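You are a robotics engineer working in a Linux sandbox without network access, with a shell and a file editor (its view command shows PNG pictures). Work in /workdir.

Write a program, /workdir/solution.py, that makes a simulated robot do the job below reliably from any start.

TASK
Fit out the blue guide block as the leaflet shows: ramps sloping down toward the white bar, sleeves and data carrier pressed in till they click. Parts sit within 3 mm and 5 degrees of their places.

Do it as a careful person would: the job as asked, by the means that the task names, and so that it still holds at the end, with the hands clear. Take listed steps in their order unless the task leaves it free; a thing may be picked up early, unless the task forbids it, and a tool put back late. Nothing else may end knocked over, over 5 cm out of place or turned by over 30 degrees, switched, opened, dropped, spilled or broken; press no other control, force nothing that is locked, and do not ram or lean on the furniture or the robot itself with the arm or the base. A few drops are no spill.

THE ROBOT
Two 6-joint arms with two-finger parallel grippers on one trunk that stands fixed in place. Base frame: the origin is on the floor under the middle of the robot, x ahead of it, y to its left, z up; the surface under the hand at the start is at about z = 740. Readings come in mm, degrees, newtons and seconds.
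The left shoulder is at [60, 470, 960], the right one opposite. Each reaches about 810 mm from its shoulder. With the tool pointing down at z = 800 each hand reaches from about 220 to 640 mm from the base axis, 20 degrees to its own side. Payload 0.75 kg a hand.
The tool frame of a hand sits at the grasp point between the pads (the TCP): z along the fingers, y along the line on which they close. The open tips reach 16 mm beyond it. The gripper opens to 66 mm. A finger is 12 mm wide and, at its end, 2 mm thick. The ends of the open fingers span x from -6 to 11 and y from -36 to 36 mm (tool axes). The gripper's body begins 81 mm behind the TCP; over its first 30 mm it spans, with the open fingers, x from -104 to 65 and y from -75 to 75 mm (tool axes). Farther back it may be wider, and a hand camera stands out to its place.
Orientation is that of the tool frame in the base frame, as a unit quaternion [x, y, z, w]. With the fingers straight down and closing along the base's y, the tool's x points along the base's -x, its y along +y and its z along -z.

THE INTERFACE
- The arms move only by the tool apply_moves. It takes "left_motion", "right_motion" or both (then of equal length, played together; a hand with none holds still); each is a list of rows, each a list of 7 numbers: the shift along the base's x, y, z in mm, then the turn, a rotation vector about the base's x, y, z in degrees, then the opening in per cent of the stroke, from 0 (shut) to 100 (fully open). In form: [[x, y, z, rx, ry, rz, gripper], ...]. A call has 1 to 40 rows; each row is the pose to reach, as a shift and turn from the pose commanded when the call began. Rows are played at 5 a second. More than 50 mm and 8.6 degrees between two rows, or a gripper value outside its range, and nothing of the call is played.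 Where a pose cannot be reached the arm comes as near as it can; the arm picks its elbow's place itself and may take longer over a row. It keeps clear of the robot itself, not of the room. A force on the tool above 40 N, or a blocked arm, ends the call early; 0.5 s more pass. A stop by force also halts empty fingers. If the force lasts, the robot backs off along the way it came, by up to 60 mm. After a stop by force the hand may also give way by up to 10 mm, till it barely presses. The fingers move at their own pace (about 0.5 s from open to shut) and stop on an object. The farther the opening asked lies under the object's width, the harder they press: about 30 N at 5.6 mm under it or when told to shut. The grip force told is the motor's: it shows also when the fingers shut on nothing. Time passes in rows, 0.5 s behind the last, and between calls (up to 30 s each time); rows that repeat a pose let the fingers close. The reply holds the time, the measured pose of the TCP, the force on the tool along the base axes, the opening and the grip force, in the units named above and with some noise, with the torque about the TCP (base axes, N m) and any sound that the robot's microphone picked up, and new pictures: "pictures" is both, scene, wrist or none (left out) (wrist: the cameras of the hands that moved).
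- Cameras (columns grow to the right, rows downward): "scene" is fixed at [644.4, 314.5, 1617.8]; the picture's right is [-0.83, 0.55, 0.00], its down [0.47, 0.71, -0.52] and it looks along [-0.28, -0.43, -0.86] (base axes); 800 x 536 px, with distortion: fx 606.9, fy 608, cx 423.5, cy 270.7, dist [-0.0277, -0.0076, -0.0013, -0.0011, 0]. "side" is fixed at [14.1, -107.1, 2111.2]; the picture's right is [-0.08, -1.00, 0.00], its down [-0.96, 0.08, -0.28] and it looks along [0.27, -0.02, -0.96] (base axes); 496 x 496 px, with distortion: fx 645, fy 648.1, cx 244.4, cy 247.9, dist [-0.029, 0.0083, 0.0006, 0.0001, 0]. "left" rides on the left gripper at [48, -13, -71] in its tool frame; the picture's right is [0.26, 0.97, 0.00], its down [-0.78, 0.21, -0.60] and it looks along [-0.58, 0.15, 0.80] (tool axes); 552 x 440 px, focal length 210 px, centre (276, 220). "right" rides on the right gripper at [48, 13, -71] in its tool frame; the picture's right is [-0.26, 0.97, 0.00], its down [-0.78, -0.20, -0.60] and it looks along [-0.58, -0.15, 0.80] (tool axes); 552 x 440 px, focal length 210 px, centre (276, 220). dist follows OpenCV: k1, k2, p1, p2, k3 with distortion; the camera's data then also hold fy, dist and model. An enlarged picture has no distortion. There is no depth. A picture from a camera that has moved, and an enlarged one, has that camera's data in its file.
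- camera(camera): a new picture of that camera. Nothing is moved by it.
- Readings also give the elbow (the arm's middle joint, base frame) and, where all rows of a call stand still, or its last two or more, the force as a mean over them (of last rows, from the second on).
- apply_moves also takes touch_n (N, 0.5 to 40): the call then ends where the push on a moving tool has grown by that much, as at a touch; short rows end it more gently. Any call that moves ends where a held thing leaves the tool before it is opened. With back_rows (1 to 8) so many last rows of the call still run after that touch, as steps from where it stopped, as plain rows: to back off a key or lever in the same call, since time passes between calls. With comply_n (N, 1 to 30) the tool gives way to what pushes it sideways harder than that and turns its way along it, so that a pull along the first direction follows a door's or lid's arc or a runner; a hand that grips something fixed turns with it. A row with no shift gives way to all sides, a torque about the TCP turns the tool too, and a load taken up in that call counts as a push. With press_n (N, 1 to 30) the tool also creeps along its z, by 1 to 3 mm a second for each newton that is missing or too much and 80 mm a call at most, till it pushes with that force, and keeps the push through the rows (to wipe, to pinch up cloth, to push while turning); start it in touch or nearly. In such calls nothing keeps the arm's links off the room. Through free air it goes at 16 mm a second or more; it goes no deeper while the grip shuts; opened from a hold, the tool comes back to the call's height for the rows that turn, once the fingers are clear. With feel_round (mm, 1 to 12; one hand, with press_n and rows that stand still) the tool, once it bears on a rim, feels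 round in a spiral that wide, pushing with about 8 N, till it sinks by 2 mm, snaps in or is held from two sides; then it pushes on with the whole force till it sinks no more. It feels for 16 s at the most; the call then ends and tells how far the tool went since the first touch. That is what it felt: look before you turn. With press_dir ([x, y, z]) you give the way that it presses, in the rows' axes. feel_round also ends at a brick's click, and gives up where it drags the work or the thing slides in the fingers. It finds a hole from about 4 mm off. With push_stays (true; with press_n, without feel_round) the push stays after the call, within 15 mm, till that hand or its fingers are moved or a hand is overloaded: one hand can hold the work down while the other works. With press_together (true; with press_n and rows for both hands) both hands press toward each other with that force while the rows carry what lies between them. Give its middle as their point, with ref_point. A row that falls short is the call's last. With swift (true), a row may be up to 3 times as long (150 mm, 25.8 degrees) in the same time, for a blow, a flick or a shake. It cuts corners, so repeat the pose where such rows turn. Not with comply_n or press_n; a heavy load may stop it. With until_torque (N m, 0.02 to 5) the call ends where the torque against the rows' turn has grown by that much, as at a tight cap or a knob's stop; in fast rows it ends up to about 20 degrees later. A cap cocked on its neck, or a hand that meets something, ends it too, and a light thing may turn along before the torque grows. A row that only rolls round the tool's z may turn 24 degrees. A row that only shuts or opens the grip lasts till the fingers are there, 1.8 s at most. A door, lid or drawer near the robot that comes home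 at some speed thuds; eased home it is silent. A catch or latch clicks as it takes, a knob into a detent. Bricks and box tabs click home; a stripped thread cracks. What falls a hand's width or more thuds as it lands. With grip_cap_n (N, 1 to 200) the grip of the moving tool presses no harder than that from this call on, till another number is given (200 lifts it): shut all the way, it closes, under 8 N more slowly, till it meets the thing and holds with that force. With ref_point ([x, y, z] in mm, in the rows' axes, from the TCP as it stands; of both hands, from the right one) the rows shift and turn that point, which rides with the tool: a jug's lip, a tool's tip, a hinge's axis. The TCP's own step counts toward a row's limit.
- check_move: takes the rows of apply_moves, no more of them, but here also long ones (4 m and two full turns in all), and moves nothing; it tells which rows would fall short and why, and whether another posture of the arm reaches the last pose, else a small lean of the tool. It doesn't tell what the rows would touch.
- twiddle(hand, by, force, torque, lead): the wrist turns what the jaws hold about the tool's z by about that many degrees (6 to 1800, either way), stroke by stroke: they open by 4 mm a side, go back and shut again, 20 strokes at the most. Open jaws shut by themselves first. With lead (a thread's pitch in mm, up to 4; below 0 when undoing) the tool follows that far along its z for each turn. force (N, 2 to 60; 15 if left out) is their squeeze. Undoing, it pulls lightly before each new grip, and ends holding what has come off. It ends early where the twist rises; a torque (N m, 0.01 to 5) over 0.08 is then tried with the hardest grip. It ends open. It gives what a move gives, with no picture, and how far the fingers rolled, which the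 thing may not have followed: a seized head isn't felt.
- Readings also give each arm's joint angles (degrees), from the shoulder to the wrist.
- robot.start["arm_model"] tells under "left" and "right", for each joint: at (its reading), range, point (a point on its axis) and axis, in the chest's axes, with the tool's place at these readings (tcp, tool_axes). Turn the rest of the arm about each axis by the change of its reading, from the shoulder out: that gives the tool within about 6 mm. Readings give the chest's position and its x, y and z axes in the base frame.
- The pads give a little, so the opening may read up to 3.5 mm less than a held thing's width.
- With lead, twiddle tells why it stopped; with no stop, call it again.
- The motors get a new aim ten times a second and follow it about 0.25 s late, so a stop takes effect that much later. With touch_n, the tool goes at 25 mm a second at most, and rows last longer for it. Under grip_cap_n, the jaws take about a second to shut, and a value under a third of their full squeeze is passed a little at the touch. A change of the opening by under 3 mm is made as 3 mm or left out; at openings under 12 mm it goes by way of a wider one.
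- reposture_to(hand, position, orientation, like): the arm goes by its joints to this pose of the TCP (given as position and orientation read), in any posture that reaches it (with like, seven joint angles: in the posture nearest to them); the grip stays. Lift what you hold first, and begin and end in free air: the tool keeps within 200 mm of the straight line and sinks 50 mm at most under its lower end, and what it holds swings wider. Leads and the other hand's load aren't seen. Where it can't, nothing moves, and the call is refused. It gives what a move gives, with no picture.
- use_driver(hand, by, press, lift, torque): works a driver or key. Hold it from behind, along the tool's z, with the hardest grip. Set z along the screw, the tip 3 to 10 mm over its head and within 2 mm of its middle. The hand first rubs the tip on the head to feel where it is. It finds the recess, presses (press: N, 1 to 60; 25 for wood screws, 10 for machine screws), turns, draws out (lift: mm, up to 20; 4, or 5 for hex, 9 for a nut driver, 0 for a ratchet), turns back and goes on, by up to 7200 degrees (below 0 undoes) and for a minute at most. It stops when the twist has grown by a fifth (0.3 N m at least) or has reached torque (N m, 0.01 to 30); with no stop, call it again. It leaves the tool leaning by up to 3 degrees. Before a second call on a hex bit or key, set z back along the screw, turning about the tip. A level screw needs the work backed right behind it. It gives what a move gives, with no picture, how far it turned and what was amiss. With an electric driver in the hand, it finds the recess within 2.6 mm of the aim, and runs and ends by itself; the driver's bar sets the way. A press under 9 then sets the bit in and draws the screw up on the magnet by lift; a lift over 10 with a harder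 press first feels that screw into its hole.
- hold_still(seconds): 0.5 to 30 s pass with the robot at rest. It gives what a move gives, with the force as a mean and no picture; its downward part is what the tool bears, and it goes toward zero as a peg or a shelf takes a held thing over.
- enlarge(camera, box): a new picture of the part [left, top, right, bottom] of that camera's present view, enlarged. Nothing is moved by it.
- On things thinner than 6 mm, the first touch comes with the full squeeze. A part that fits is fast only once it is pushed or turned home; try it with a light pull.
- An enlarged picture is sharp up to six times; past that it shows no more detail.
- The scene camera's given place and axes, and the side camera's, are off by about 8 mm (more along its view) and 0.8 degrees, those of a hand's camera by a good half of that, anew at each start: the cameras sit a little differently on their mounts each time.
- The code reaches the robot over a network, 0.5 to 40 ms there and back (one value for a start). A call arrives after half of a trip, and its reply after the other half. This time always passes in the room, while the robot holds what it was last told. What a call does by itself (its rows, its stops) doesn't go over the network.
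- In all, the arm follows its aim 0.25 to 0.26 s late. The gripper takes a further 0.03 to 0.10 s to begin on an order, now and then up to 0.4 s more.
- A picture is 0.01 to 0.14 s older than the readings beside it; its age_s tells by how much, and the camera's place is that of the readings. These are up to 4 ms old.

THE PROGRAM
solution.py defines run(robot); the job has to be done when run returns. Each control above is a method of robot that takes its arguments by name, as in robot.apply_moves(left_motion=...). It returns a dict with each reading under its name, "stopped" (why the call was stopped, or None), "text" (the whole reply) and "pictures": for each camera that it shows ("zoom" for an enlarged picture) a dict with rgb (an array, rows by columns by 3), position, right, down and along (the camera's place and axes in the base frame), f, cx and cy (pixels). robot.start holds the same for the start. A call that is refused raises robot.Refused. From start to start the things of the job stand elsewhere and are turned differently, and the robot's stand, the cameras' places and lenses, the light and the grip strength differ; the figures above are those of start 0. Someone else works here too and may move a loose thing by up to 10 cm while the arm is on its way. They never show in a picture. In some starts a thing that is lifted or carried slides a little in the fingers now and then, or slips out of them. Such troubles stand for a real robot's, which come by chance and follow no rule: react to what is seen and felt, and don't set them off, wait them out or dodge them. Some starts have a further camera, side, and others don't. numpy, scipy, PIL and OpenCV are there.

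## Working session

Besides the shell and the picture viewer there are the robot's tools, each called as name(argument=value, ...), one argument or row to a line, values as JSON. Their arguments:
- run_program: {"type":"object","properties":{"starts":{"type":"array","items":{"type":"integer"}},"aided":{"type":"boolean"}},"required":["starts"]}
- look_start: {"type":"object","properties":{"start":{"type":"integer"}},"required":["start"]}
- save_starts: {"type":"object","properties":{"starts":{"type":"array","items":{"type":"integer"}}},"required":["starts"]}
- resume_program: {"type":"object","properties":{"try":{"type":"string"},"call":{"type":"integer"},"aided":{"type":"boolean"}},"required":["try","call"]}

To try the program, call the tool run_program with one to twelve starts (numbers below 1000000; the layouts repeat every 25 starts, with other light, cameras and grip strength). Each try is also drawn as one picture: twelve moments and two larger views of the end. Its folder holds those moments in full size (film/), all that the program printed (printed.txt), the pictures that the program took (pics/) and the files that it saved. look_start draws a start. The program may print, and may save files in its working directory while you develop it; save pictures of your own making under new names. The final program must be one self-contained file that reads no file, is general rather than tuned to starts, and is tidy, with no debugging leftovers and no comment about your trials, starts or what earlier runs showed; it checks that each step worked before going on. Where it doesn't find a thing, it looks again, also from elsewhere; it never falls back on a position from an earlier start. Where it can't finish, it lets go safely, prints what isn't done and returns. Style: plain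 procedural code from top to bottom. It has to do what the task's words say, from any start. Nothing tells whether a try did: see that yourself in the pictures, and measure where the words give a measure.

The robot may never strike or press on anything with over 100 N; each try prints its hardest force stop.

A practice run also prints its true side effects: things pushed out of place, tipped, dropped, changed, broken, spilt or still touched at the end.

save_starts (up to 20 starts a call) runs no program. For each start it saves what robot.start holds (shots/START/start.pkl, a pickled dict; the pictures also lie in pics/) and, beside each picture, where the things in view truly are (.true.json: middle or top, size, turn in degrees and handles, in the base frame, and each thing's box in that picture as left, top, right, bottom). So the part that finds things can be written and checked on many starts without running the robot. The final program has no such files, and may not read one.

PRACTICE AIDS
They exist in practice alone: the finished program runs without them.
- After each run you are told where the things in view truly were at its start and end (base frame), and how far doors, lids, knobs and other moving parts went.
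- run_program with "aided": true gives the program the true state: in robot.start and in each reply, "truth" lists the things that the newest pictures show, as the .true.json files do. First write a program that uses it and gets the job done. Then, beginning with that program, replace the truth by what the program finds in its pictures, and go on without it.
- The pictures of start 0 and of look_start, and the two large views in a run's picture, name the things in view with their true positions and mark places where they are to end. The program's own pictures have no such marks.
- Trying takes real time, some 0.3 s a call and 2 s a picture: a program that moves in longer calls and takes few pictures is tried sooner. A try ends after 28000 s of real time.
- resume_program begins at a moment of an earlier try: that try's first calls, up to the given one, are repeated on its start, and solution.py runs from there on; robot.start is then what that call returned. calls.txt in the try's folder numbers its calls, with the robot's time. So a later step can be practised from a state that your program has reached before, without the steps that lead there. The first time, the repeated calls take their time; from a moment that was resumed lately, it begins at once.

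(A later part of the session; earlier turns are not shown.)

```bash
cd /workdir && cat src/c_arm.py src/d_fit.py src/e_sight.py
```

```text
# ---------------------------------------------------------------- the arms and what is learnt about them

SIDE = {"left": 1.0, "right": -1.0}
UPPER_ARM, FOREARM, HAND_LENGTH = np.array([59.55, 0.0, 300.0]), 300.0, 199.7
LOWEST, HIGHEST = np.array([-120, -60, 23, -100, 14, -168]), np.array([120, 68, 160, 100, 120, 168])
ARM = {hand: {} for hand in SIDE}

# The unknowns: the block's x, y and turn; for each arm the errors of its joint readings, of its
# foot and of its camera's mount; the errors of the fixed cameras.
SLOTS = {"block": np.arange(3), "left": np.arange(3, 18), "right": np.arange(18, 33),
         "scene": np.arange(33, 39), "side": np.arange(39, 45)}
FIRST_DOUBT = np.array([15, 15, 4] + 2 * [1, 1, 1, 3, 3, 3, 4, 3, 3, 4, 4, 5, .4, .4, .4] + 2 * [7, 7, 12, .8, .8, .8])
KNOWN = {"values": np.zeros(45), "doubt": np.diag(FIRST_DOUBT ** 2)}


def shoulder(hand):
    return np.array([60.0, 470.0 * SIDE[hand], 960.0])


def chain(hand, q):
    """The tool's pose at these joint angles, and the elbow's and the wrist's places."""
    upper = turn("z", q[0]) @ turn("y", q[1])
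    fore = upper @ turn("y", q[2]) @ turn("z", q[3])
    tool = fore @ turn("y", q[4]) @ turn("z", q[5])
    elbow = shoulder(hand) + upper @ UPPER_ARM
    wrist = elbow + FOREARM * fore[:, 2]
    return pose(tool, wrist + HAND_LENGTH * tool[:, 2]), elbow, wrist


def tool_pose(hand, q, values=None):
    """Where the tool truly is when the joints read q."""
    errors = (KNOWN["values"] if values is None else values)[SLOTS[hand]]
    return shift(*errors[6:9]) @ chain(hand, q + errors[:6])[0]


def unchain(hand, T):
    """The joint angles for a pose of the tool, or for a stack of them; NaN where it is out of reach."""
    x, y, z = np.moveaxis(T[..., :3, 3] - HAND_LENGTH * T[..., :3, 2] - shoulder(hand), -1, 0)
    upper, kink = np.linalg.norm(UPPER_ARM), np.arctan2(UPPER_ARM[0], UPPER_ARM[2])
    cosine = (x * x + y * y + z * z - upper ** 2 - FOREARM ** 2) / (2 * upper * FOREARM)
    bend = np.arccos(np.where(abs(cosine) < 1, cosine, np.nan))
    waist = np.arctan2(y, x)
    lift = np.arctan2(np.hypot(x, y), z) - np.arctan2(FOREARM * np.sin(bend), upper + FOREARM * cosine)
    c, s, pitch_c, pitch_s = np.cos(waist), np.sin(waist), np.cos(lift + bend), np.sin(lift + bend)
    fore = np.array([[c * pitch_c, s * pitch_c, -pitch_s], [-s, c, 0 * c], [c * pitch_s, s * pitch_s, pitch_c]])
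    W = np.einsum("ij...,...jk->ik...", fore, T[..., :3, :3])
    q = [waist, lift - kink, bend + kink,
         np.arctan2(W[1, 2], W[0, 2]), np.arccos(np.clip(W[2, 2], -1, 1)), np.arctan2(W[2, 1], -W[2, 0])]
    return np.degrees(np.stack(q, -1))


def joints_for(hand, T):
    """The joint readings that truly put the tool at T."""
    errors = KNOWN["values"][SLOTS[hand]]
    return unchain(hand, shift(*-errors[6:9]) @ T) - errors[:6]


def joint_margin(q):
    return np.nan_to_num(np.minimum(q - LOWEST, HIGHEST - q).min(-1), nan=-99.0)


def read_joints(hand, reply):
    """The joint angles of a reply, made finer by its readings of the tool's and the elbow's places."""
    flip = -SIDE[hand]
    q = np.array(reply[hand + "_joint angles"])[[0, 1, 3, 4, 5, 6]] * [flip, 1, 1, flip, 1, flip]
    tool = pose(Rotation.from_quat(reply[hand + "_orientation"]).as_matrix(), reply[hand + "_position"])

    def misses(change):
        T, elbow, _ = chain(hand, q + change)
        return np.r_[gap(tool, T), elbow - reply[hand + "_elbow"], 1.7 * change]

    return q - np.linalg.lstsq(slopes(misses, np.zeros(6)), misses(np.zeros(6)), rcond=None)[0]


def mount(hand, values):
    """The hand camera's pose in the tool's frame."""
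    s = SIDE[hand]
    right, along = unit(np.array([.257 * s, .9664, 0])), unit(np.array([-.5777, .1536 * s, .8016]))
    down = unit(np.cross(along, right))
    return pose(np.c_[np.cross(down, along), down, along], (48, -13 * s, -71)) @ nudge(values[SLOTS[hand]][9:])


def block_pose(values=None):
    x, y, angle = (KNOWN["values"] if values is None else values)[SLOTS["block"]]
    return pose(turn("z", angle), (x, y, BLOCK_Z))


def forget(name, values=0.0):
    """Go back to the first doubt about some of the unknowns."""
    slots = SLOTS[name]
    KNOWN["values"][slots] = values
    KNOWN["doubt"][slots], KNOWN["doubt"][:, slots] = 0, 0
    KNOWN["doubt"][slots, slots] = np.square(FIRST_DOUBT[slots])

# ---------------------------------------------------------------- fitting shapes to pictures
# A view is a picture with its lens and its camera's pose ("eye"); "covers" are the (pose, hulls)
# of whatever may stand in the way.


def pixels(view, points):
    """Pixel places and camera-frame places of points of the world."""
    local = carry(inverse(view["eye"]), points)
    return local[..., :2] / np.maximum(local[..., 2:], 1.0) * view["f"] + view["centre"], local


def in_picture(view, points, border=3):
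    uv, local = pixels(view, points)
    size = np.array(view["rgb"].shape[1::-1])
    return (local[..., 2] > 15) & ((uv > border) & (uv < size - 1 - border)).all(-1)


def blurred(view, sigma):
    sigma = max(.7, 2 ** (round(2 * np.log2(sigma)) / 2))
    if sigma not in view["blurs"]:
        view["blurs"][sigma] = cv2.GaussianBlur(view["rgb"].astype(np.float32), (0, 0), sigma)
    return view["blurs"][sigma]


def colours_at(image, uv):
    uv = np.asarray(uv, np.float32)
    grid = uv.reshape(len(uv), -1, 2)
    found = cv2.remap(image, grid[..., 0], grid[..., 1], cv2.INTER_LINEAR, borderMode=cv2.BORDER_REPLICATE)
    return found.reshape(uv.shape[:-1] + image.shape[2:])


def hidden(points, eye, covers, margin):
    """Which points have one of the covers, grown by margin, between them and the eye."""
    result = np.zeros(len(points), bool)
    for T, hulls in covers:
        start, end = carry(inverse(T), points), carry(inverse(T), eye)
        for planes in hulls:
            a = start @ planes[:, :3].T + planes[:, 3] - margin
            b = end @ planes[:, :3].T + planes[:, 3] - margin
            t = a / np.where(abs(a - b) < 1e-9, 1e-9, a - b)
            enter, leave = np.where(a > 0, t, 0).max(1), np.where(b > 0, t, 1).min(1)
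            result |= (enter < leave) & ~((a > 0) & (b > 0)).any(1)
    return result


def visible_edges(view, model, T, covers):
    """The edge samples of a model at pose T that the view shows: point, tangent, outward, colour, outline."""
    edges, eye = model["edges"], view["eye"][:3, 3]
    sight = unit(carry(inverse(T), eye) - edges[:, :3])
    first, second = (sight * edges[:, 9:12]).sum(1), (sight * edges[:, 12:15]).sum(1)
    outline = (first > 0) != (second > 0)
    keep = outline | ((edges[:, 15] > 0) & (np.minimum(first, second) > .03))
    keep &= abs((sight * edges[:, 3:6]).sum(1)) < .97
    keep[keep] = in_picture(view, carry(T, edges[keep, :3]))
    points = carry(T, edges[keep, :3])
    own = [(T, model["hulls"])] if len(model["hulls"]) > 1 else []
    keep[keep] = ~hidden(points, eye, covers, 1.0) & ~hidden(points, eye, own, -.1)
    edges, outline = edges[keep], outline[keep]
    crease = ~outline & (abs(edges[:, 9:12] - edges[:, 12:15]).sum(1) > 0)
    return edges[:, :3], edges[:, 3:6], edges[:, 6:9], edges[:, 16:19] * ~crease[:, None], ~crease


def edge_geometry(view, T, points, tangents, outward):
    """Pixel places, tangents and outward normals of edge samples, and how a nudge of T moves them."""
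    uv, local = pixels(view, carry(T, points))
    along = unit(pixels(view, carry(T, points + .1 * tangents))[0] - uv)
    normal = along[:, ::-1] * [-1, 1]
    normal *= np.where(((pixels(view, carry(T, points + .1 * outward))[0] - uv) * normal).sum(1) < 0, -1, 1)[:, None]
    pull = np.c_[normal, -(normal * local[:, :2]).sum(1) / local[:, 2]] * view["f"] / local[:, 2:]
    pull = pull @ view["eye"][:3, :3].T @ T[:3, :3]
    return uv, along, normal, np.c_[pull, np.radians(np.cross(points, pull))]


def contrast(change, colour):
    """How strongly a change of colour (inside minus outside) is the one that is looked for."""
    signed = (change * colour).sum(-1)
    return np.where(abs(colour).sum(-1) > 0, np.maximum(signed, 0), np.linalg.norm(change, axis=-1))


def edge_candidates(view, uv, along, normal, colour, reach):
    """For each sample the offsets of the three best edges within reach pixels, and their strengths (0 to 1)."""
    step = max(.5, reach / 10)
    s = np.arange(-round(reach / step) - 3, round(reach / step) + 4) * step
    image = blurred(view, 1.2 * step)
    line = uv[:, None] + normal[:, None] * s[:, None]
    profile = sum(colours_at(image, line + k * step * along[:, None]) for k in (-4, -2, 0, 2, 4)) / 5
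    response = contrast(profile[:, :-4] - profile[:, 4:], colour[:, None])
    before, here, after = response[:, :-2], response[:, 1:-1], response[:, 2:]
    peaks = np.where((here > before) & (here >= after), here, 0)
    best = np.argsort(-peaks, axis=1)[:, :3]
    before, here, after, peaks = (np.take_along_axis(v, best, 1) for v in (before, here, after, peaks))
    offsets = s[3:-3][best] + step * np.clip(.5 * (before - after) / np.minimum(before - 2 * here + after, -1e-6), -1, 1)
    floor = .045 * view["level"] + 1.2 * view["grain"] / max(1, step)
    return offsets, peaks ** 2 / (peaks ** 2 + floor ** 2) * np.sqrt(peaks / (peaks[:, :1] + 1e-6))


def no_fit(T):
    return {"pose": T, "info": np.zeros((6, 6)), "share": 0.0, "count": 0}


def worth(found):
    return found["count"] * found["share"] ** 2


def best_of(fits):
    return max(fits, key=worth, default=no_fit(np.eye(4)))


def fit(view, model, guess, spread, covers=(), reach=10.0, prior=None):
    """Fit a model's pose to the edges of a view.

    spread is the covariance of the prior pose, reach how many pixels the edges may be off. Gives
    the pose, the information that the picture holds about it, how many edge samples were found,
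    and which share of the visible outline.
    """
    prior = guess if prior is None else prior
    stiffness = np.linalg.inv(spread)
    T, least_reach = guess, max(2.0, .6 * view["f"] / np.linalg.norm(guess[:3, 3] - view["eye"][:3, 3]))
    reach = max(reach, least_reach)
    while True:
        points, tangents, outward, colour, outline = visible_edges(view, model, T, covers)
        if len(points) < 8:
            return no_fit(T)
        uv, along, normal, rates = edge_geometry(view, T, points, tangents, outward)
        offsets, strength = edge_candidates(view, uv, along, normal, colour, reach)
        scale = np.linalg.norm(rates[:, :3], axis=1)
        finest = np.hypot(.35, .12 * scale)
        step, drawn = np.zeros(6), gap(T, prior)
        for width in (.6, .45, .35, .28, .22, .22):
            sigma = np.maximum(finest, width * reach)[:, None]
            miss = offsets - (rates @ step)[:, None]
            belief = strength * np.exp(-.5 * (miss / sigma) ** 2)
            belief /= belief.sum(1, keepdims=True) + .15
            weight = belief.sum(1) / sigma[:, 0] ** 2 * np.where(outline, .25, .1)
            target = (belief * offsets).sum(1) / (belief.sum(1) + 1e-9)
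            info = (rates.T * weight) @ rates
            step = np.linalg.solve(info + stiffness, (rates.T * weight) @ target + stiffness @ drawn)
        T = T @ nudge(step)
        if reach <= least_reach:
            close = (strength * (abs(miss) < 2.2 * finest[:, None])).max(1)
            result = {"pose": T, "info": info, "share": close @ outline / (outline.sum() + 1), "count": close.sum()}
            result["dbg"] = (uv, normal, points, (belief * miss).sum(1) / (belief.sum(1) + 1e-9) / scale, close, colour) #DEV
            return result
        reach = max(least_reach, reach * .65)


def fit_widely(view, model, prior, spread, covers):
    """As fit, but from several first guesses where the prior leaves the edges far off."""
    points, tangents, outward, _, _ = visible_edges(view, model, prior, covers)
    if len(points) < 8:
        return no_fit(prior)
    rates = edge_geometry(view, prior, points, tangents, outward)[3]
    root = np.linalg.cholesky(spread)
    _, sizes, ways = np.linalg.svd(rates @ root / np.sqrt(len(points)), full_matrices=False)
    reach = np.clip(3.5 * np.linalg.norm(sizes), 3, 14)
    steps = [np.zeros(6)]
    for size, way in zip(sizes[:3], ways):
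        if size > 3.5:
            steps = [step + k * root @ way for step in steps for k in (0, -1.3, 1.3)]
    best = best_of(fit(view, model, prior @ nudge(step), spread, covers, reach, prior) for step in steps)
    return best if len(steps) == 1 else fit(view, model, best["pose"], spread, covers, 3, prior)


def sweep(view, model, guess, covers, span, step):
    """Slide a guess sideways by up to span mm to where it meets most edges: the score, the pose, a step in pixels."""
    edges = visible_edges(view, model, guess, covers)
    if len(edges[0]) < 12:
        return 0.0, guess, 0.0
    points, tangents, outward, colour, _ = (v[::len(v) // 70 + 1] for v in edges)
    _, _, normal, rates = edge_geometry(view, guess, points, tangents, outward)
    stride = step * np.median(np.linalg.norm(rates[:, :3], axis=1))
    slides = np.stack(np.meshgrid(*2 * [np.arange(-span, span + 1e-6, step)], 0), -1).reshape(-1, 3)
    uv = pixels(view, carry(guess, points) + slides[:, None])[0]
    image, across = blurred(view, .35 * stride), max(1, .5 * stride) * normal
    response = contrast(colours_at(image, uv - across) - colours_at(image, uv + across), colour) ** 2
    scores = (response / (response + (.1 * view["level"]) ** 2)).sum(1) / (len(points) + 8)
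    return scores.max(), shift(*slides[scores.argmax()]) @ guess, stride


def search(view, model, guesses, covers, span, step, spread, tries=3):
    """The best fit of a model that is known to stand somewhere near one of the guesses."""
    swept = sorted((sweep(view, model, guess, covers, span, step) for guess in guesses), key=lambda s: -s[0])
    return best_of(fit(view, model, T, level_spread(T, *spread), covers, max(3, 1.2 * stride))
                   for _, T, stride in swept[:tries])


def make_view(picture, eye):
    rgb = picture["rgb"]
    rough = rgb[::2, 1:, 1].astype(float) - rgb[::2, :-1, 1]
    return {"rgb": rgb, "eye": eye, "f": picture["f"], "centre": np.array([picture["cx"], picture["cy"]]) - .5,
            "blurs": {}, "level": np.percentile(rgb[::4, ::4].max(-1), 70),
            "grain": np.minimum(abs(rough), 12).mean()}


def given_eye(picture):
    u, _, v = np.linalg.svd(np.array([picture["right"], picture["down"], picture["along"]]).T)
    return pose(u @ v, picture["position"])

# ---------------------------------------------------------------- looking

LENSES = {}
# One finger, y counted outward from its half of the opening.
FINGER_CORNERS = np.array([[-2, .5, 16], [8.2, .5, 16], [-2, 2, 16], [8.2, 2, 16], [-26, 7, -48], [27, 7, -48],
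                           [-8, 13, -10], [12, 13, -10], [-24, 27, -45], [25, 27, -45], [-22, 8, -71], [22, 8, -71],
                           [-22, 27, -71], [22, 27, -71]])


def finger_corners(opening, side):
    return (FINGER_CORNERS + [0, opening / 2, 0]) * [1, side, 1]


def camera_pose(view, values=None):
    values = KNOWN["values"] if values is None else values
    camera = view["camera"]
    if camera in SIDE:
        return tool_pose(camera, view["joints"], values) @ mount(camera, values)
    return view["given"] @ nudge(values[SLOTS[camera]])


def as_view(camera, picture):
    if np.any(picture.get("dist")):
        lens = [np.array([[picture["f"], 0, picture["cx"] - .5], [0, fy, picture["cy"] - .5], [0, 0, 1]])
                for fy in (picture["fy"], picture["f"])]
        picture = dict(picture, rgb=cv2.undistort(picture["rgb"], lens[0], np.array(picture["dist"]), None, lens[1]))
    view = dict(make_view(picture, None), camera=camera, given=given_eye(picture))
    if camera in SIDE:
        view.update(joints=ARM[camera]["joints"], opening=ARM[camera]["opening"])
    view["eye"] = camera_pose(view)
    return view


def finger_covers(view):
    if view["camera"] not in SIDE:
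        return []
    hulls = [hull_planes(finger_corners(view["opening"], side)) for side in (-1, 1)]
    return [(view["eye"] @ inverse(mount(view["camera"], KNOWN["values"])), hulls)]


def learn(view, slots, expected, model, covers, least):
    """Fit a model whose pose follows from the unknowns, and refine these by it. Gives the fit, or None."""
    values, doubt = KNOWN["values"], KNOWN["doubt"]
    eye = view["eye"] = camera_pose(view)

    def apparent(values):
        return eye @ inverse(camera_pose(view, values)) @ expected(values)

    prior = apparent(values)
    rates = slopes(lambda v: gap(prior, apparent(v)), values, slots)
    noise = spread_about(prior, eye, [.5, .5, .5, .12, .12, .12])
    spread = rates @ doubt[np.ix_(slots, slots)] @ rates.T + noise
    found = fit_widely(view, model, prior, spread, covers)
    if found["count"] < least or found["share"] < .5:
        return None
    blur = noise + np.linalg.inv(found["info"] + 1e-4 * np.linalg.inv(spread))
    seen = np.linalg.solve(found["info"] + 1e-4 * np.linalg.inv(spread),
                           (found["info"] + np.linalg.inv(spread)) @ gap(prior, found["pose"]))
    better = values
    for _ in range(3):
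        rates = slopes(lambda v: gap(prior, apparent(v)), better, slots)
        gain = doubt[:, slots] @ rates.T @ np.linalg.inv(rates @ doubt[np.ix_(slots, slots)] @ rates.T + blur)
        better = values + gain @ (seen - gap(prior, apparent(better)) + rates @ (better - values)[slots])
    doubt = doubt - gain @ rates @ doubt[slots]
    KNOWN.update(values=better, doubt=(doubt + doubt.T) / 2)
    view["eye"] = camera_pose(view)
    return dict(found, pose=view["eye"] @ inverse(eye) @ found["pose"])


def see_block(view, covers=(), least=80):
    slots = np.r_[SLOTS["block"], SLOTS[view["camera"]]]
    return learn(view, slots, block_pose, BLOCK, finger_covers(view) + list(covers), least)


def look(robot, camera):
    return as_view(camera, robot.camera(camera=camera)["pictures"][camera])


def look_closer(robot, camera, point, times):
    """An enlarged view round a point of the world."""
    whole = as_view(camera, LENSES[camera])
    size = np.array(whole["rgb"].shape[1::-1])
    half = size / 2 / times
    middle = np.clip(pixels(whole, point)[0], half, size - half)
    reply = robot.enlarge(camera=camera, box=np.r_[middle - half, middle + half].tolist())
    return as_view(camera, reply["pictures"]["zoom"])
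```

```bash
cd /workdir && cat src/f_plan.py src/g_move.py
```

```text
# ---------------------------------------------------------------- room for the hand
# An obstacle is a convex piece, given by its planes in the base frame.

SCENE = {"parts": [], "fixtures": {}, "shunned": [], "hand": "left", "place": None, "clicked": set(),
         "fallen": False, "disproved": [], "confirmed": False, "block's home": None}
TIP = np.array([3.1, 0.0, 16.0])
HAND_PIECES = [box(-26, 28, -76, 76, -98, -75), box(38, 66, -24, 24, -92, -67),
               prism(28, (-100, -92), (-114, -113), (-100, -137), (-30, -128), (-30, -115)), box(-38, 30, -30, 30, -240, -98)]
BLOCK_BULK = np.vstack([rectangle(0, 0, 190, 83), rectangle(0, 0, 196, 86) + (TABLE_Z - BLOCK_Z) * UP])
STAND_BULK = box(-300, 185, -610, 610, 700, 835)
FIXTURE_BULK = {"leaflet": prism(210, (-97, 0), (97, 0), (46, 267), (40, 267))}
PART_BULK = {"carrier": np.vstack([ring(19, z, 8) for z in (0, 22)]), "ramp": box(-23.8, 23.8, -8.8, 8.8, 0, 38),
             "flat": box(-23.8, 23.8, -8.8, 8.8, 0, 38), "sleeve": np.vstack([ring(12.7, z, 8) for z in (0, 27)])}
TABLE_AND_WALLS = [np.array([[0, 0, 1, -TABLE_Z]]), np.array([[0, 1, 0, 700.0]]), np.array([[-1, 0, 0, 870.0]])]


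def surface_points(corners, spacing):
    points = [corners]
    for a, b, c in corners[ConvexHull(corners).simplices]:
        n = int(np.linalg.norm([b - a, c - a, c - b], axis=1).max() / spacing * 2) + 1
        points += [[a + (b - a) * i / n + (c - a) * j / n for i in range(n + 1) for j in range(n + 1 - i)]]
    points = np.vstack(points)
    first = np.unique((points / spacing).round(), axis=0, return_index=True)[1]
    return points[np.union1d(first, np.arange(len(corners)))]


def hand_points():
    """Points on the shut hand, each with the side to which it goes when the fingers open."""
    finger = surface_points(FINGER_CORNERS, 12)
    body = np.vstack([surface_points(piece, spacing) for piece, spacing in zip(HAND_PIECES, (32, 24, 32, 70))])
    return np.vstack([np.c_[points * [1, side or 1, 1], np.full(len(points), side)]
                      for points, side in ((finger, -1), (finger, 1), (body, 0))])


HAND_POINTS = hand_points()


def obstacles_but(*parts):
    things = [(block_pose(), BLOCK_BULK), (np.eye(4), STAND_BULK)]
    things += [(T, FIXTURE_BULK[name]) for name, T in SCENE["fixtures"].items()]
    things += [(other["pose"], PART_BULK[other["kind"]]) for other in SCENE["parts"]
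               if not any(other is part for part in parts)]
    return TABLE_AND_WALLS + [hull_planes(carry(T, corners)) for T, corners in things]


def clearances(tools, openings, obstacles, load=np.zeros((0, 3))):
    """For each tool pose and each obstacle the room between them, less an allowance that grows from the tips back."""
    local = np.vstack([HAND_POINTS, np.c_[load, np.zeros(len(load))]])
    allowance = np.clip(1 + .05 * (TIP[2] - local[:, 2]), 1, 8).astype(np.float32)
    frames = np.concatenate([tools[:, :3, :3], tools[:, :3, 1:2] * np.reshape(openings, (-1, 1, 1)) / 2], axis=2)
    points = (frames @ local.T + tools[:, :3, 3:]).astype(np.float32)
    room = np.full((len(tools), len(obstacles)), 60.0)
    for i, planes in enumerate(obstacles):
        planes = planes.astype(np.float32)
        near = (carry(np.eye(4), tools[:, :3, 3] - 80 * tools[:, :3, 2]) @ planes[:, :3].T + planes[:, 3]).max(1) < 200
        room[near, i] = ((planes[:, :3] @ points[near] + planes[:, 3:]).max(1) - allowance).min(1)
    return room


def strain(hand, tools, openings, obstacles, cant=0):
    """How awkward each of these tool poses is to work in: by lean, joint limits and lack of room."""
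    margin = np.minimum(joint_margin(joints_for(hand, tools)), joint_margin(joints_for(hand, raised(tools, 40))))
    lean = np.degrees(np.arccos(np.clip(-tools[:, 2, 2], -1, 1)))
    cost = (lean / 30) ** 2 + 4 * np.maximum(0, 1 - margin / 16) ** 2
    usable = (margin > 2) & (lean < 61) & (abs(tools[:, 2, 1]) < np.sin(np.radians(abs(cant) + 11)))
    room = clearances(tools[usable], np.broadcast_to(openings, len(tools))[usable], obstacles)
    cost[usable] += np.where(room < 0, np.inf, 1.5 * np.maximum(0, 1 - room / 10) ** 2).sum(1)
    for other_hand, T in SCENE["shunned"]:
        alike = (np.linalg.norm(tools[:, :3, 3] - T[:3, 3], axis=1) < 20) & (abs(tools[:, :3, 1] @ T[:3, 1]) > .9)
        cost += (other_hand == hand) * alike * (1 + 2 * ((tools[:, :3, :3] * T[:3, :3]).sum((1, 2)) > 2.85))
    return np.where(usable, cost, np.inf)


# ---------------------------------------------------------------- choosing grips and routes

# The leaflet's steps: what goes where in the block.
STEPS = ([("carrier", (0, 0))] + [("ramp" if x < 0 else "flat", (x, y)) for x, y in POCKETS]
         + [("sleeve", hole) for hole in CORNER_HOLES])
SPARE_OPENING = 12.0
PINCH = TIP - 5 * UP
ROUND = ("carrier", "sleeve")


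def grips(*pinches):
    """Tool poses in a part's frame, the widths held and the drawbacks. A pinch is: axis, middle, width, drawback."""
    frames = {"y": np.eye(3), "x": turn("z", 90), "z": turn("x", 90)}
    flips = (0, 180) if len({axis for axis, *_ in pinches}) > 1 else (0,)
    found = [(pose(frames[axis] @ turn("y", angle) @ turn("z", flip), middle) @ shift(*-PINCH), width, drawback)
             for axis, middle, width, drawback in pinches for flip in flips for angle in np.arange(0, 360, 7.5)]
    return [np.array(column, float) for column in zip(*found)]


def resting(kind, *rotations):
    """The poses in which a part rests on the plane z = 0, with its middle over the origin."""
    corners = SHAPES[kind]["corners"]
    middle = corners[:, 2].max() / 2 * UP
    return [pose(R, -(R @ middle) * [1, 1, 0] - (corners @ R[2]).min() * UP) for R in rotations]


GRIPS = {"carrier": grips(("y", (0, 0, 17.5), 36, 0), ("y", (0, 0, 6.5), 29, 2)),
         "sleeve": grips(("y", (0, 0, 22.5), 24, 0), ("y", (0, 0, 9), 15, 2)),
         "ramp": grips(("y", (4, 0, 27), 17, 0), ("y", (13, 0, 30), 17, 1), ("x", (0, 0, 22.5), 47, 1),
                       ("z", (12, 0, 19), 38, 1)),
         "flat": grips(("y", (0, 0, 29), 17, 0), ("y", (13, 0, 30), 17, 1), ("x", (0, 0, 29), 47, .5),
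                       ("z", (0, 0, 19), 38, 1))}
SPINS = {kind: np.array([pose(turn("z", a)) for a in np.arange(0, 360, step)])
         for kind, step in (("carrier", 10), ("sleeve", 10), ("ramp", 360), ("flat", 180))}
RESTS = {"carrier": resting("carrier", np.eye(3), turn("y", 180), turn("y", 72.4)),
         "sleeve": resting("sleeve", np.eye(3), turn("y", 180), turn("y", 75.2)),
         "flat": resting("flat", np.eye(3), turn("y", 180), turn("x", 90), turn("y", 90)),
         "ramp": resting("ramp", np.eye(3), turn("y", 207), turn("x", 90), turn("x", -90), turn("y", 90),
                         turn("y", -90))}
# How deep a part sits in the block, and how deep it is when the fingers let go.
SEAT_DEPTH = {"carrier": 12.0, "sleeve": 18.0, "ramp": 20.0, "flat": 20.0}
RELEASE_DEPTH = {"carrier": 8.0, "sleeve": 12.5, "ramp": 13.0, "flat": 15.0}
# Bare places on the block's top, where a part can stand while it changes hands or grips.
WAY_PLACES = [(x, y) for x in (-132, 132) for y in (-32, 0, 32)] + [(x, y) for x in (-22, 22) for y in (-54, 54)]


def seat_pose(kind, place):
    return block_pose() @ shift(*place, -SEAT_DEPTH[kind])


def height_of(kind):
    return PART_BULK[kind][:, 2].max()


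def middle_of(kind, T):
    return carry(T, height_of(kind) / 2 * UP)


def spins_freely(kind, T):
    return kind in ROUND and abs(T[2, 2]) > .97


def hold_strains(kind, T, obstacles, twist=0, cant=0):
    """For each hand, spin and grip the strain of holding a part at T, and the tool's poses.

    The fingers may come down askew, twisted about the upright or canted so that one is lower
    than the other; they then turn the part as they shut.
    """
    local, widths, drawbacks = GRIPS[kind]
    tools = (T @ SPINS[kind])[:, None] @ local @ shift(*PINCH)
    level = abs(tools[..., 2, 1]) < .2
    canted = Rotation.from_rotvec(cant * np.cross(UP, tools[..., :3, 1]).reshape(-1, 3), degrees=True).as_matrix()
    tools[..., :3, :3] = turn("z", twist) @ canted.reshape(level.shape + (3, 3)) @ tools[..., :3, :3]
    tools = tools @ shift(*-PINCH)
    openings = np.tile(widths, (len(tools), 1)) + SPARE_OPENING + (abs(twist) + abs(cant)) / 2
    costs = np.full((2,) + level.shape, np.inf)
    costs[:, level] = [strain(hand, tools[level], openings[level], obstacles, cant) for hand in SIDE]
    return costs + drawbacks + (twist / np.where(widths > 30, 5, 12)) ** 2 + (cant / np.where(widths > 20, 3, 8)) ** 2, tools


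def pick_strains(part, cants=(0, -8, 8, -16, 16, -24, 24)):
    """As hold_strains, for taking up a part where it lies: by skew, hand, spin and grip."""
    twists = (0,) if spins_freely(part["kind"], part["pose"]) else (0, -7, 7, -15, 15, -25, 25, -35, 35)
    skews, obstacles = list(itertools.product(twists, cants)), obstacles_but(part)
    costs, tools = zip(*(hold_strains(part["kind"], part["pose"], obstacles, *skew) for skew in skews))
    return np.array(costs), np.array(tools), skews


def way_poses(kind, upright, obstacles):
    """Poses on the block's top in which a part can be set down."""
    poses = [block_pose() @ pose(turn("z", angle), (x, y, 0)) @ rest for rest in RESTS[kind][:1 if upright else None]
             for x, y in WAY_PLACES for angle in range(0, 1 if spins_freely(kind, rest) else 360, 30)]
    outline = surface_points(PART_BULK[kind], 12)
    others = obstacles[len(TABLE_AND_WALLS) + 1:]
    return [T for T in poses
            if all((carry(T, outline) @ planes[:, :3].T + planes[:, 3]).max(1).min() > 6 for planes in others)]


def plan_route(part, goal):
    """The easiest way to get a part to the goal, perhaps setting it down once or twice on the way.

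    Gives how to take it up, and the stops (poses in the block's frame) with the strain from each of them on.
    """
    kind, obstacles = part["kind"], obstacles_but(part)
    first, tools, skews = pick_strains(part)
    stops = [goal] + way_poses(kind, part["pose"][2, 2] > .9, obstacles)
    costs = np.array([hold_strains(kind, raised(T, i > 0), obstacles)[0].min(1) for i, T in enumerate(stops)])
    onward = np.r_[0, np.full(len(stops) - 1, np.inf)]
    for _ in range(3):
        by_grip = (costs + onward[:, None, None]).min(0)
        onward[1:] = (costs[1:] + by_grip).min((1, 2)) + 3
    total = first + (costs + onward[:, None, None]).min(0)[:, None]
    skew, hand, spin, grip = np.unravel_index(total.argmin(), total.shape)
    local, width, _ = (column[grip] for column in GRIPS[kind])
    return {"cost": total.min(), "pick": first[skew, hand, spin, grip], "hand": list(SIDE)[hand],
            "tool": tools[skew, spin, grip], "grip": SPINS[kind][spin] @ local, "width": width,
            "skew": np.abs(skews[skew]).sum(),
            "skews": skews[skew], #DEV
            "stops": inverse(block_pose()) @ np.array(stops), "onward": onward}


def choose_stop(hand, part):
    """The best of its route's stops for a part as it is held: the stop's number, and the pose in the block's frame.

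    A camera that looks toward the block's middle sees more of the block.
    """
    route = part["route"]
    poses = route["stops"][:, None] @ SPINS[part["kind"]]
    tools = raised(block_pose() @ poses.reshape(-1, 4, 4) @ inverse(part["held"]), 1)
    costs = strain(hand, tools, route["width"] + SPARE_OPENING, obstacles_but(part))
    costs += np.nan_to_num(abs(joints_for(hand, tools) - ARM[hand]["joints"]).sum(1)) / 200
    costs -= (tools[:, :2, 0] * (tools[:, :2, 3] - block_pose()[:2, 3])).sum(1) / 600
    costs = costs.reshape(poses.shape[:2]) + np.minimum(route["onward"], 50)[:, None]
    stop, spin = np.unravel_index(costs.argmin(), costs.shape)
    return (stop, poses[stop, spin]) if np.isfinite(costs.min()) else (None, None)

# ---------------------------------------------------------------- moving
# "aim" is the pose last commanded; the soft joints come to rest "lag" away from it.

FULL_OPENING, TRAVEL_Z = 66.2, 880.0
SLOW_ENDING = (1, .6, .3, .12, .04, .015, .005, .002, 0)
USUAL_LAG = np.array([-.15, .5, 0, 0, .3, 0])


class Setback(Exception):
    """A step did not go as planned."""


def note(reply):
    for hand in SIDE:
        ARM[hand].update(joints=read_joints(hand, reply), readings=list(reply[hand + "_joint angles"]),
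                         opening=reply[hand + "_gripper_width"], force=np.array(reply[hand + "_ft_force"]))
    if "snap" in str(reply.get("heard")):
        SCENE["clicked"].add(SCENE["place"])
    return reply


def tool_now(hand):
    return tool_pose(hand, ARM[hand]["joints"])


def play(robot, hand, aims):
    """Command the tool through these poses."""
    arm = ARM[hand]
    while aims:
        count = (len(aims) - 1) % 16 + 1
        start = arm["aim"]
        rows = [np.r_[T[:3, 3] - start[:3, 3], rotation_vector(T[:3, :3] @ start[:3, :3].T), arm["grip"]].tolist()
                for T in aims[:count]]
        try:
            reply = note(robot.apply_moves(**{hand + "_motion": rows}))
        except robot.Refused as refusal:
            raise Setback(f"a move of the {hand} arm was refused: {refusal}")
        arm["aim"], aims = aims[count - 1], aims[count:]
        if reply["stopped"]:
            arm.update(aim=chain(hand, arm["joints"] - arm["lag"])[0], adrift=True)
            raise Setback(f"the {hand} arm was stopped: {reply['stopped']}")


def aims_along(path, stride=45.0):
    """Poses along a path (a function of 0 to 1), near enough to each other to be rows."""
    count = 1
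    while True:
        poses = [path(s) for s in np.linspace(0, 1, count + 1)]
        steps = np.array([gap(a, b) for a, b in zip(poses, poses[1:])])
        excess = max(np.linalg.norm(steps[:, :3], axis=1).max() / stride, np.linalg.norm(steps[:, 3:], axis=1).max() / 7)
        if excess <= 1:
            return poses[1:]
        count = max(count + 1, int(count * excess))


def straight(start, end, stride=45.0):
    way = gap(start, end)
    return aims_along(lambda s: start @ nudge(s * way), stride)


def aim_for(hand, tool):
    q = joints_for(hand, tool)
    if joint_margin(q) < -8:
        raise Setback(f"the {hand} arm does not reach")
    return chain(hand, q - ARM[hand]["lag"])[0]


def aimed_joints(hand):
    q = unchain(hand, ARM[hand]["aim"])
    if not np.isfinite(q).all():
        ARM[hand]["adrift"] = True
        raise Setback(f"the {hand} arm is at the end of its reach")
    return q


def set_grip(robot, hand, opening):
    ARM[hand]["grip"] = float(np.clip(100 * opening / FULL_OPENING, 0, 100))
    play(robot, hand, [ARM[hand]["aim"]] * 2)


def load_of(hand):
    """The corners of what a hand holds, in the tool's frame."""
    part = ARM[hand]["holds"]
    return carry(part["held"], PART_BULK[part["kind"]]) if part else np.zeros((0, 3))


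def nearest_reached(hand, tool):
    """A tool pose, drawn in toward the shoulder where the arm is too short for it."""
    inward = unit((shoulder(hand) - tool[:3, 3]) * [1, 1, 0])
    choices = np.array([shift(*(inward * d)) @ tool for d in range(0, 200, 4)])
    return choices[np.argmax(joints_for(hand, choices)[:, 2] > LOWEST[2] + 4)]


def height_lacking(hand, tool):
    """How much higher a tool pose has to be for travel."""
    return TRAVEL_Z - carry(tool, np.vstack([HAND_POINTS[:, :3], load_of(hand)]))[:, 2].min()


def aloft(hand, tool):
    """The aim for a tool pose that is raised to the height for travel."""
    return aim_for(hand, nearest_reached(hand, raised(tool, max(0, height_lacking(hand, tool)))))


def lift(robot, hand):
    """Straight up to the height for travel, gently at first."""
    start, here = ARM[hand]["aim"], tool_now(hand)
    lacking = height_lacking(hand, here)
    if lacking > 15:
        freed = raised(start, min(lacking, 30))
        play(robot, hand, straight(start, freed, 15) + straight(freed, aloft(hand, raised(here, lacking + 12))))


def travel(robot, hand, tool):
    """Go to above a tool pose, by the joints, arching up and inward as far as the things on the way ask."""
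    lift(robot, hand)
    start, end = aimed_joints(hand), unchain(hand, aloft(hand, tool))
    obstacles, best = obstacles_but(ARM[hand]["holds"]), None
    for shoulder_back, elbow_in in ((0, 0), (5, 0), (14, 10), (24, 22), (36, 36)):
        arch = np.array([0, -shoulder_back, elbow_in, 0, shoulder_back - elbow_in, 0])
        path = [np.clip(start + (end - start) * np.clip(1.4 * s - .2, 0, 1) + arch * min(1, 5 * s, 5 - 5 * s),
                        np.minimum(LOWEST, np.minimum(start, end)), np.maximum(HIGHEST, np.maximum(start, end)))
                for s in np.linspace(0, 1, 21)]
        tools = np.array([tool_pose(hand, q + ARM[hand]["lag"]) for q in path])
        room = clearances(tools, ARM[hand]["opening"], obstacles, load_of(hand)).min(1)
        if best is None or room[2:-2].min() > best[0]:
            best = room[2:-2].min(), path if shoulder_back else [start, end]
        if best[0] > min(22, room[0] - 2, room[-1] - 2):
            break
    path = np.array(best[1])
    marks = np.linspace(0, 1, len(path))
    play(robot, hand, aims_along(lambda s: chain(hand, [np.interp(s, marks, q) for q in path.T])[0]))


def come_down(robot, hand, aim):
    """Reach an aim from above, each big joint turning the same way every time, so that friction acts the same."""
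    arm, q = ARM[hand], unchain(hand, aim)
    if not np.isfinite(q).all():
        raise Setback(f"the {hand} arm does not reach")
    run_up = chain(hand, q - [1.2, 4.5, 2.5, 0, 0, 0])[2] - chain(hand, q)[2]
    play(robot, hand, straight(arm["aim"], shift(*run_up) @ aim) + [shift(*(run_up * s)) @ aim for s in SLOW_ENDING])
    arm["lag"] = np.clip(arm["joints"] - q, USUAL_LAG - 1.2, USUAL_LAG + 1.2)


def approach(robot, hand, tool):
    """Bring a hand to a tool pose from above."""
    way = gap(tool_now(hand), tool)
    if np.linalg.norm(way[:3]) > 45 or np.linalg.norm(way[3:]) > 15:
        travel(robot, hand, tool)
    come_down(robot, hand, aim_for(hand, tool))


def miss_of(hand, tool, point):
    """How far a point that rides with the tool is from where it would be at this tool pose."""
    return carry(tool, point) - carry(tool_now(hand), point)


def line_up(robot, hand, tool, point, within):
    """Bring a point that rides with the tool to its place at this tool pose, to within so many mm sideways.

    The arm comes to rest a little differently each time, so each miss is corrected less than the last.
    """
    come_down(robot, hand, aim_for(hand, tool))
    for attempt, share in enumerate((1, .6, .5, .4, .4, .4, .4)):
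        miss, twist = miss_of(hand, tool, point), np.linalg.norm(gap(tool, tool_now(hand))[3:])
        print("     line_up", attempt, miss, twist.round(2)) #DEV
        if np.linalg.norm(miss[:2]) < within * (1 + attempt / 6) and abs(miss[2]) < 2.5 and twist < 1.3:
            return
        come_down(robot, hand, aim_for(hand, tool) if twist > 1.3 else shift(*share * miss) @ ARM[hand]["aim"])


def sink(robot, hand, tool, point):
    """Go straight on down to the height of a tool pose. Gives how far above it the tool stays."""
    start, depth = ARM[hand]["aim"], min(0, miss_of(hand, tool, point)[2])
    steps = np.r_[np.linspace(0, .9, int(abs(depth) / 4) + 2)[1:], .97, .99, 1]
    play(robot, hand, [raised(start, depth * s) for s in steps])
    print("     sink", round(depth, 1), miss_of(hand, tool, point), ARM[hand]["force"]) #DEV
    return -miss_of(hand, tool, point)[2]


def gets_down(robot, hand, tool, point):
    """Sink to the height of a tool pose, at a second go if the joints stick. Tells whether it is reached."""
    return sink(robot, hand, tool, point) < 2.5 or sink(robot, hand, tool, point) < 3.5


def facing(azimuth, tilt, roll):
    """The tool's axes when it points down, leans by tilt toward the azimuth and is rolled about its z."""
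    return turn("z", azimuth) @ turn("y", 180 - tilt) @ turn("z", roll)


def pointing_at(hand, place, tilt, roll, distance):
    """The tool pose that points at a place from this far, leaning away from the shoulder."""
    return pose(facing(heading(place - shoulder(hand)), tilt, roll), place) @ shift(0, 0, -distance)


def park(robot, hand):
    spot = pointing_at(hand, np.array([290, 450 * SIDE[hand], 1030]), 0, 0, 0)
    if np.linalg.norm(gap(spot, tool_now(hand))[:3]) > 40:
        travel(robot, hand, spot)


def make_way(robot, hand):
    """Park the other arm, so that this one has the table to itself."""
    park(robot, "left" if hand == "right" else "right")
    SCENE["hand"] = hand


def anchor_aim(robot, hand):
    """Command the pose at which a hand stands in free air, so that the aim is known for certain."""
    arm = ARM[hand]
    arm.update(aim=chain(hand, arm["joints"] - arm["lag"])[0], adrift=False)
    try:
        note(robot.reposture_to(hand=hand, position=arm["aim"][:3, 3].tolist(), like=arm["readings"],
                                orientation=Rotation.from_matrix(arm["aim"][:3, :3]).as_quat().tolist()))
    except robot.Refused as refusal:
        print(refusal)


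def take_over(robot):
    note(robot.start)
    LENSES.update(robot.start["pictures"])
    for hand, arm in ARM.items():
        arm.update(lag=USUAL_LAG, grip=100.0, holds=None, adrift=False)
```

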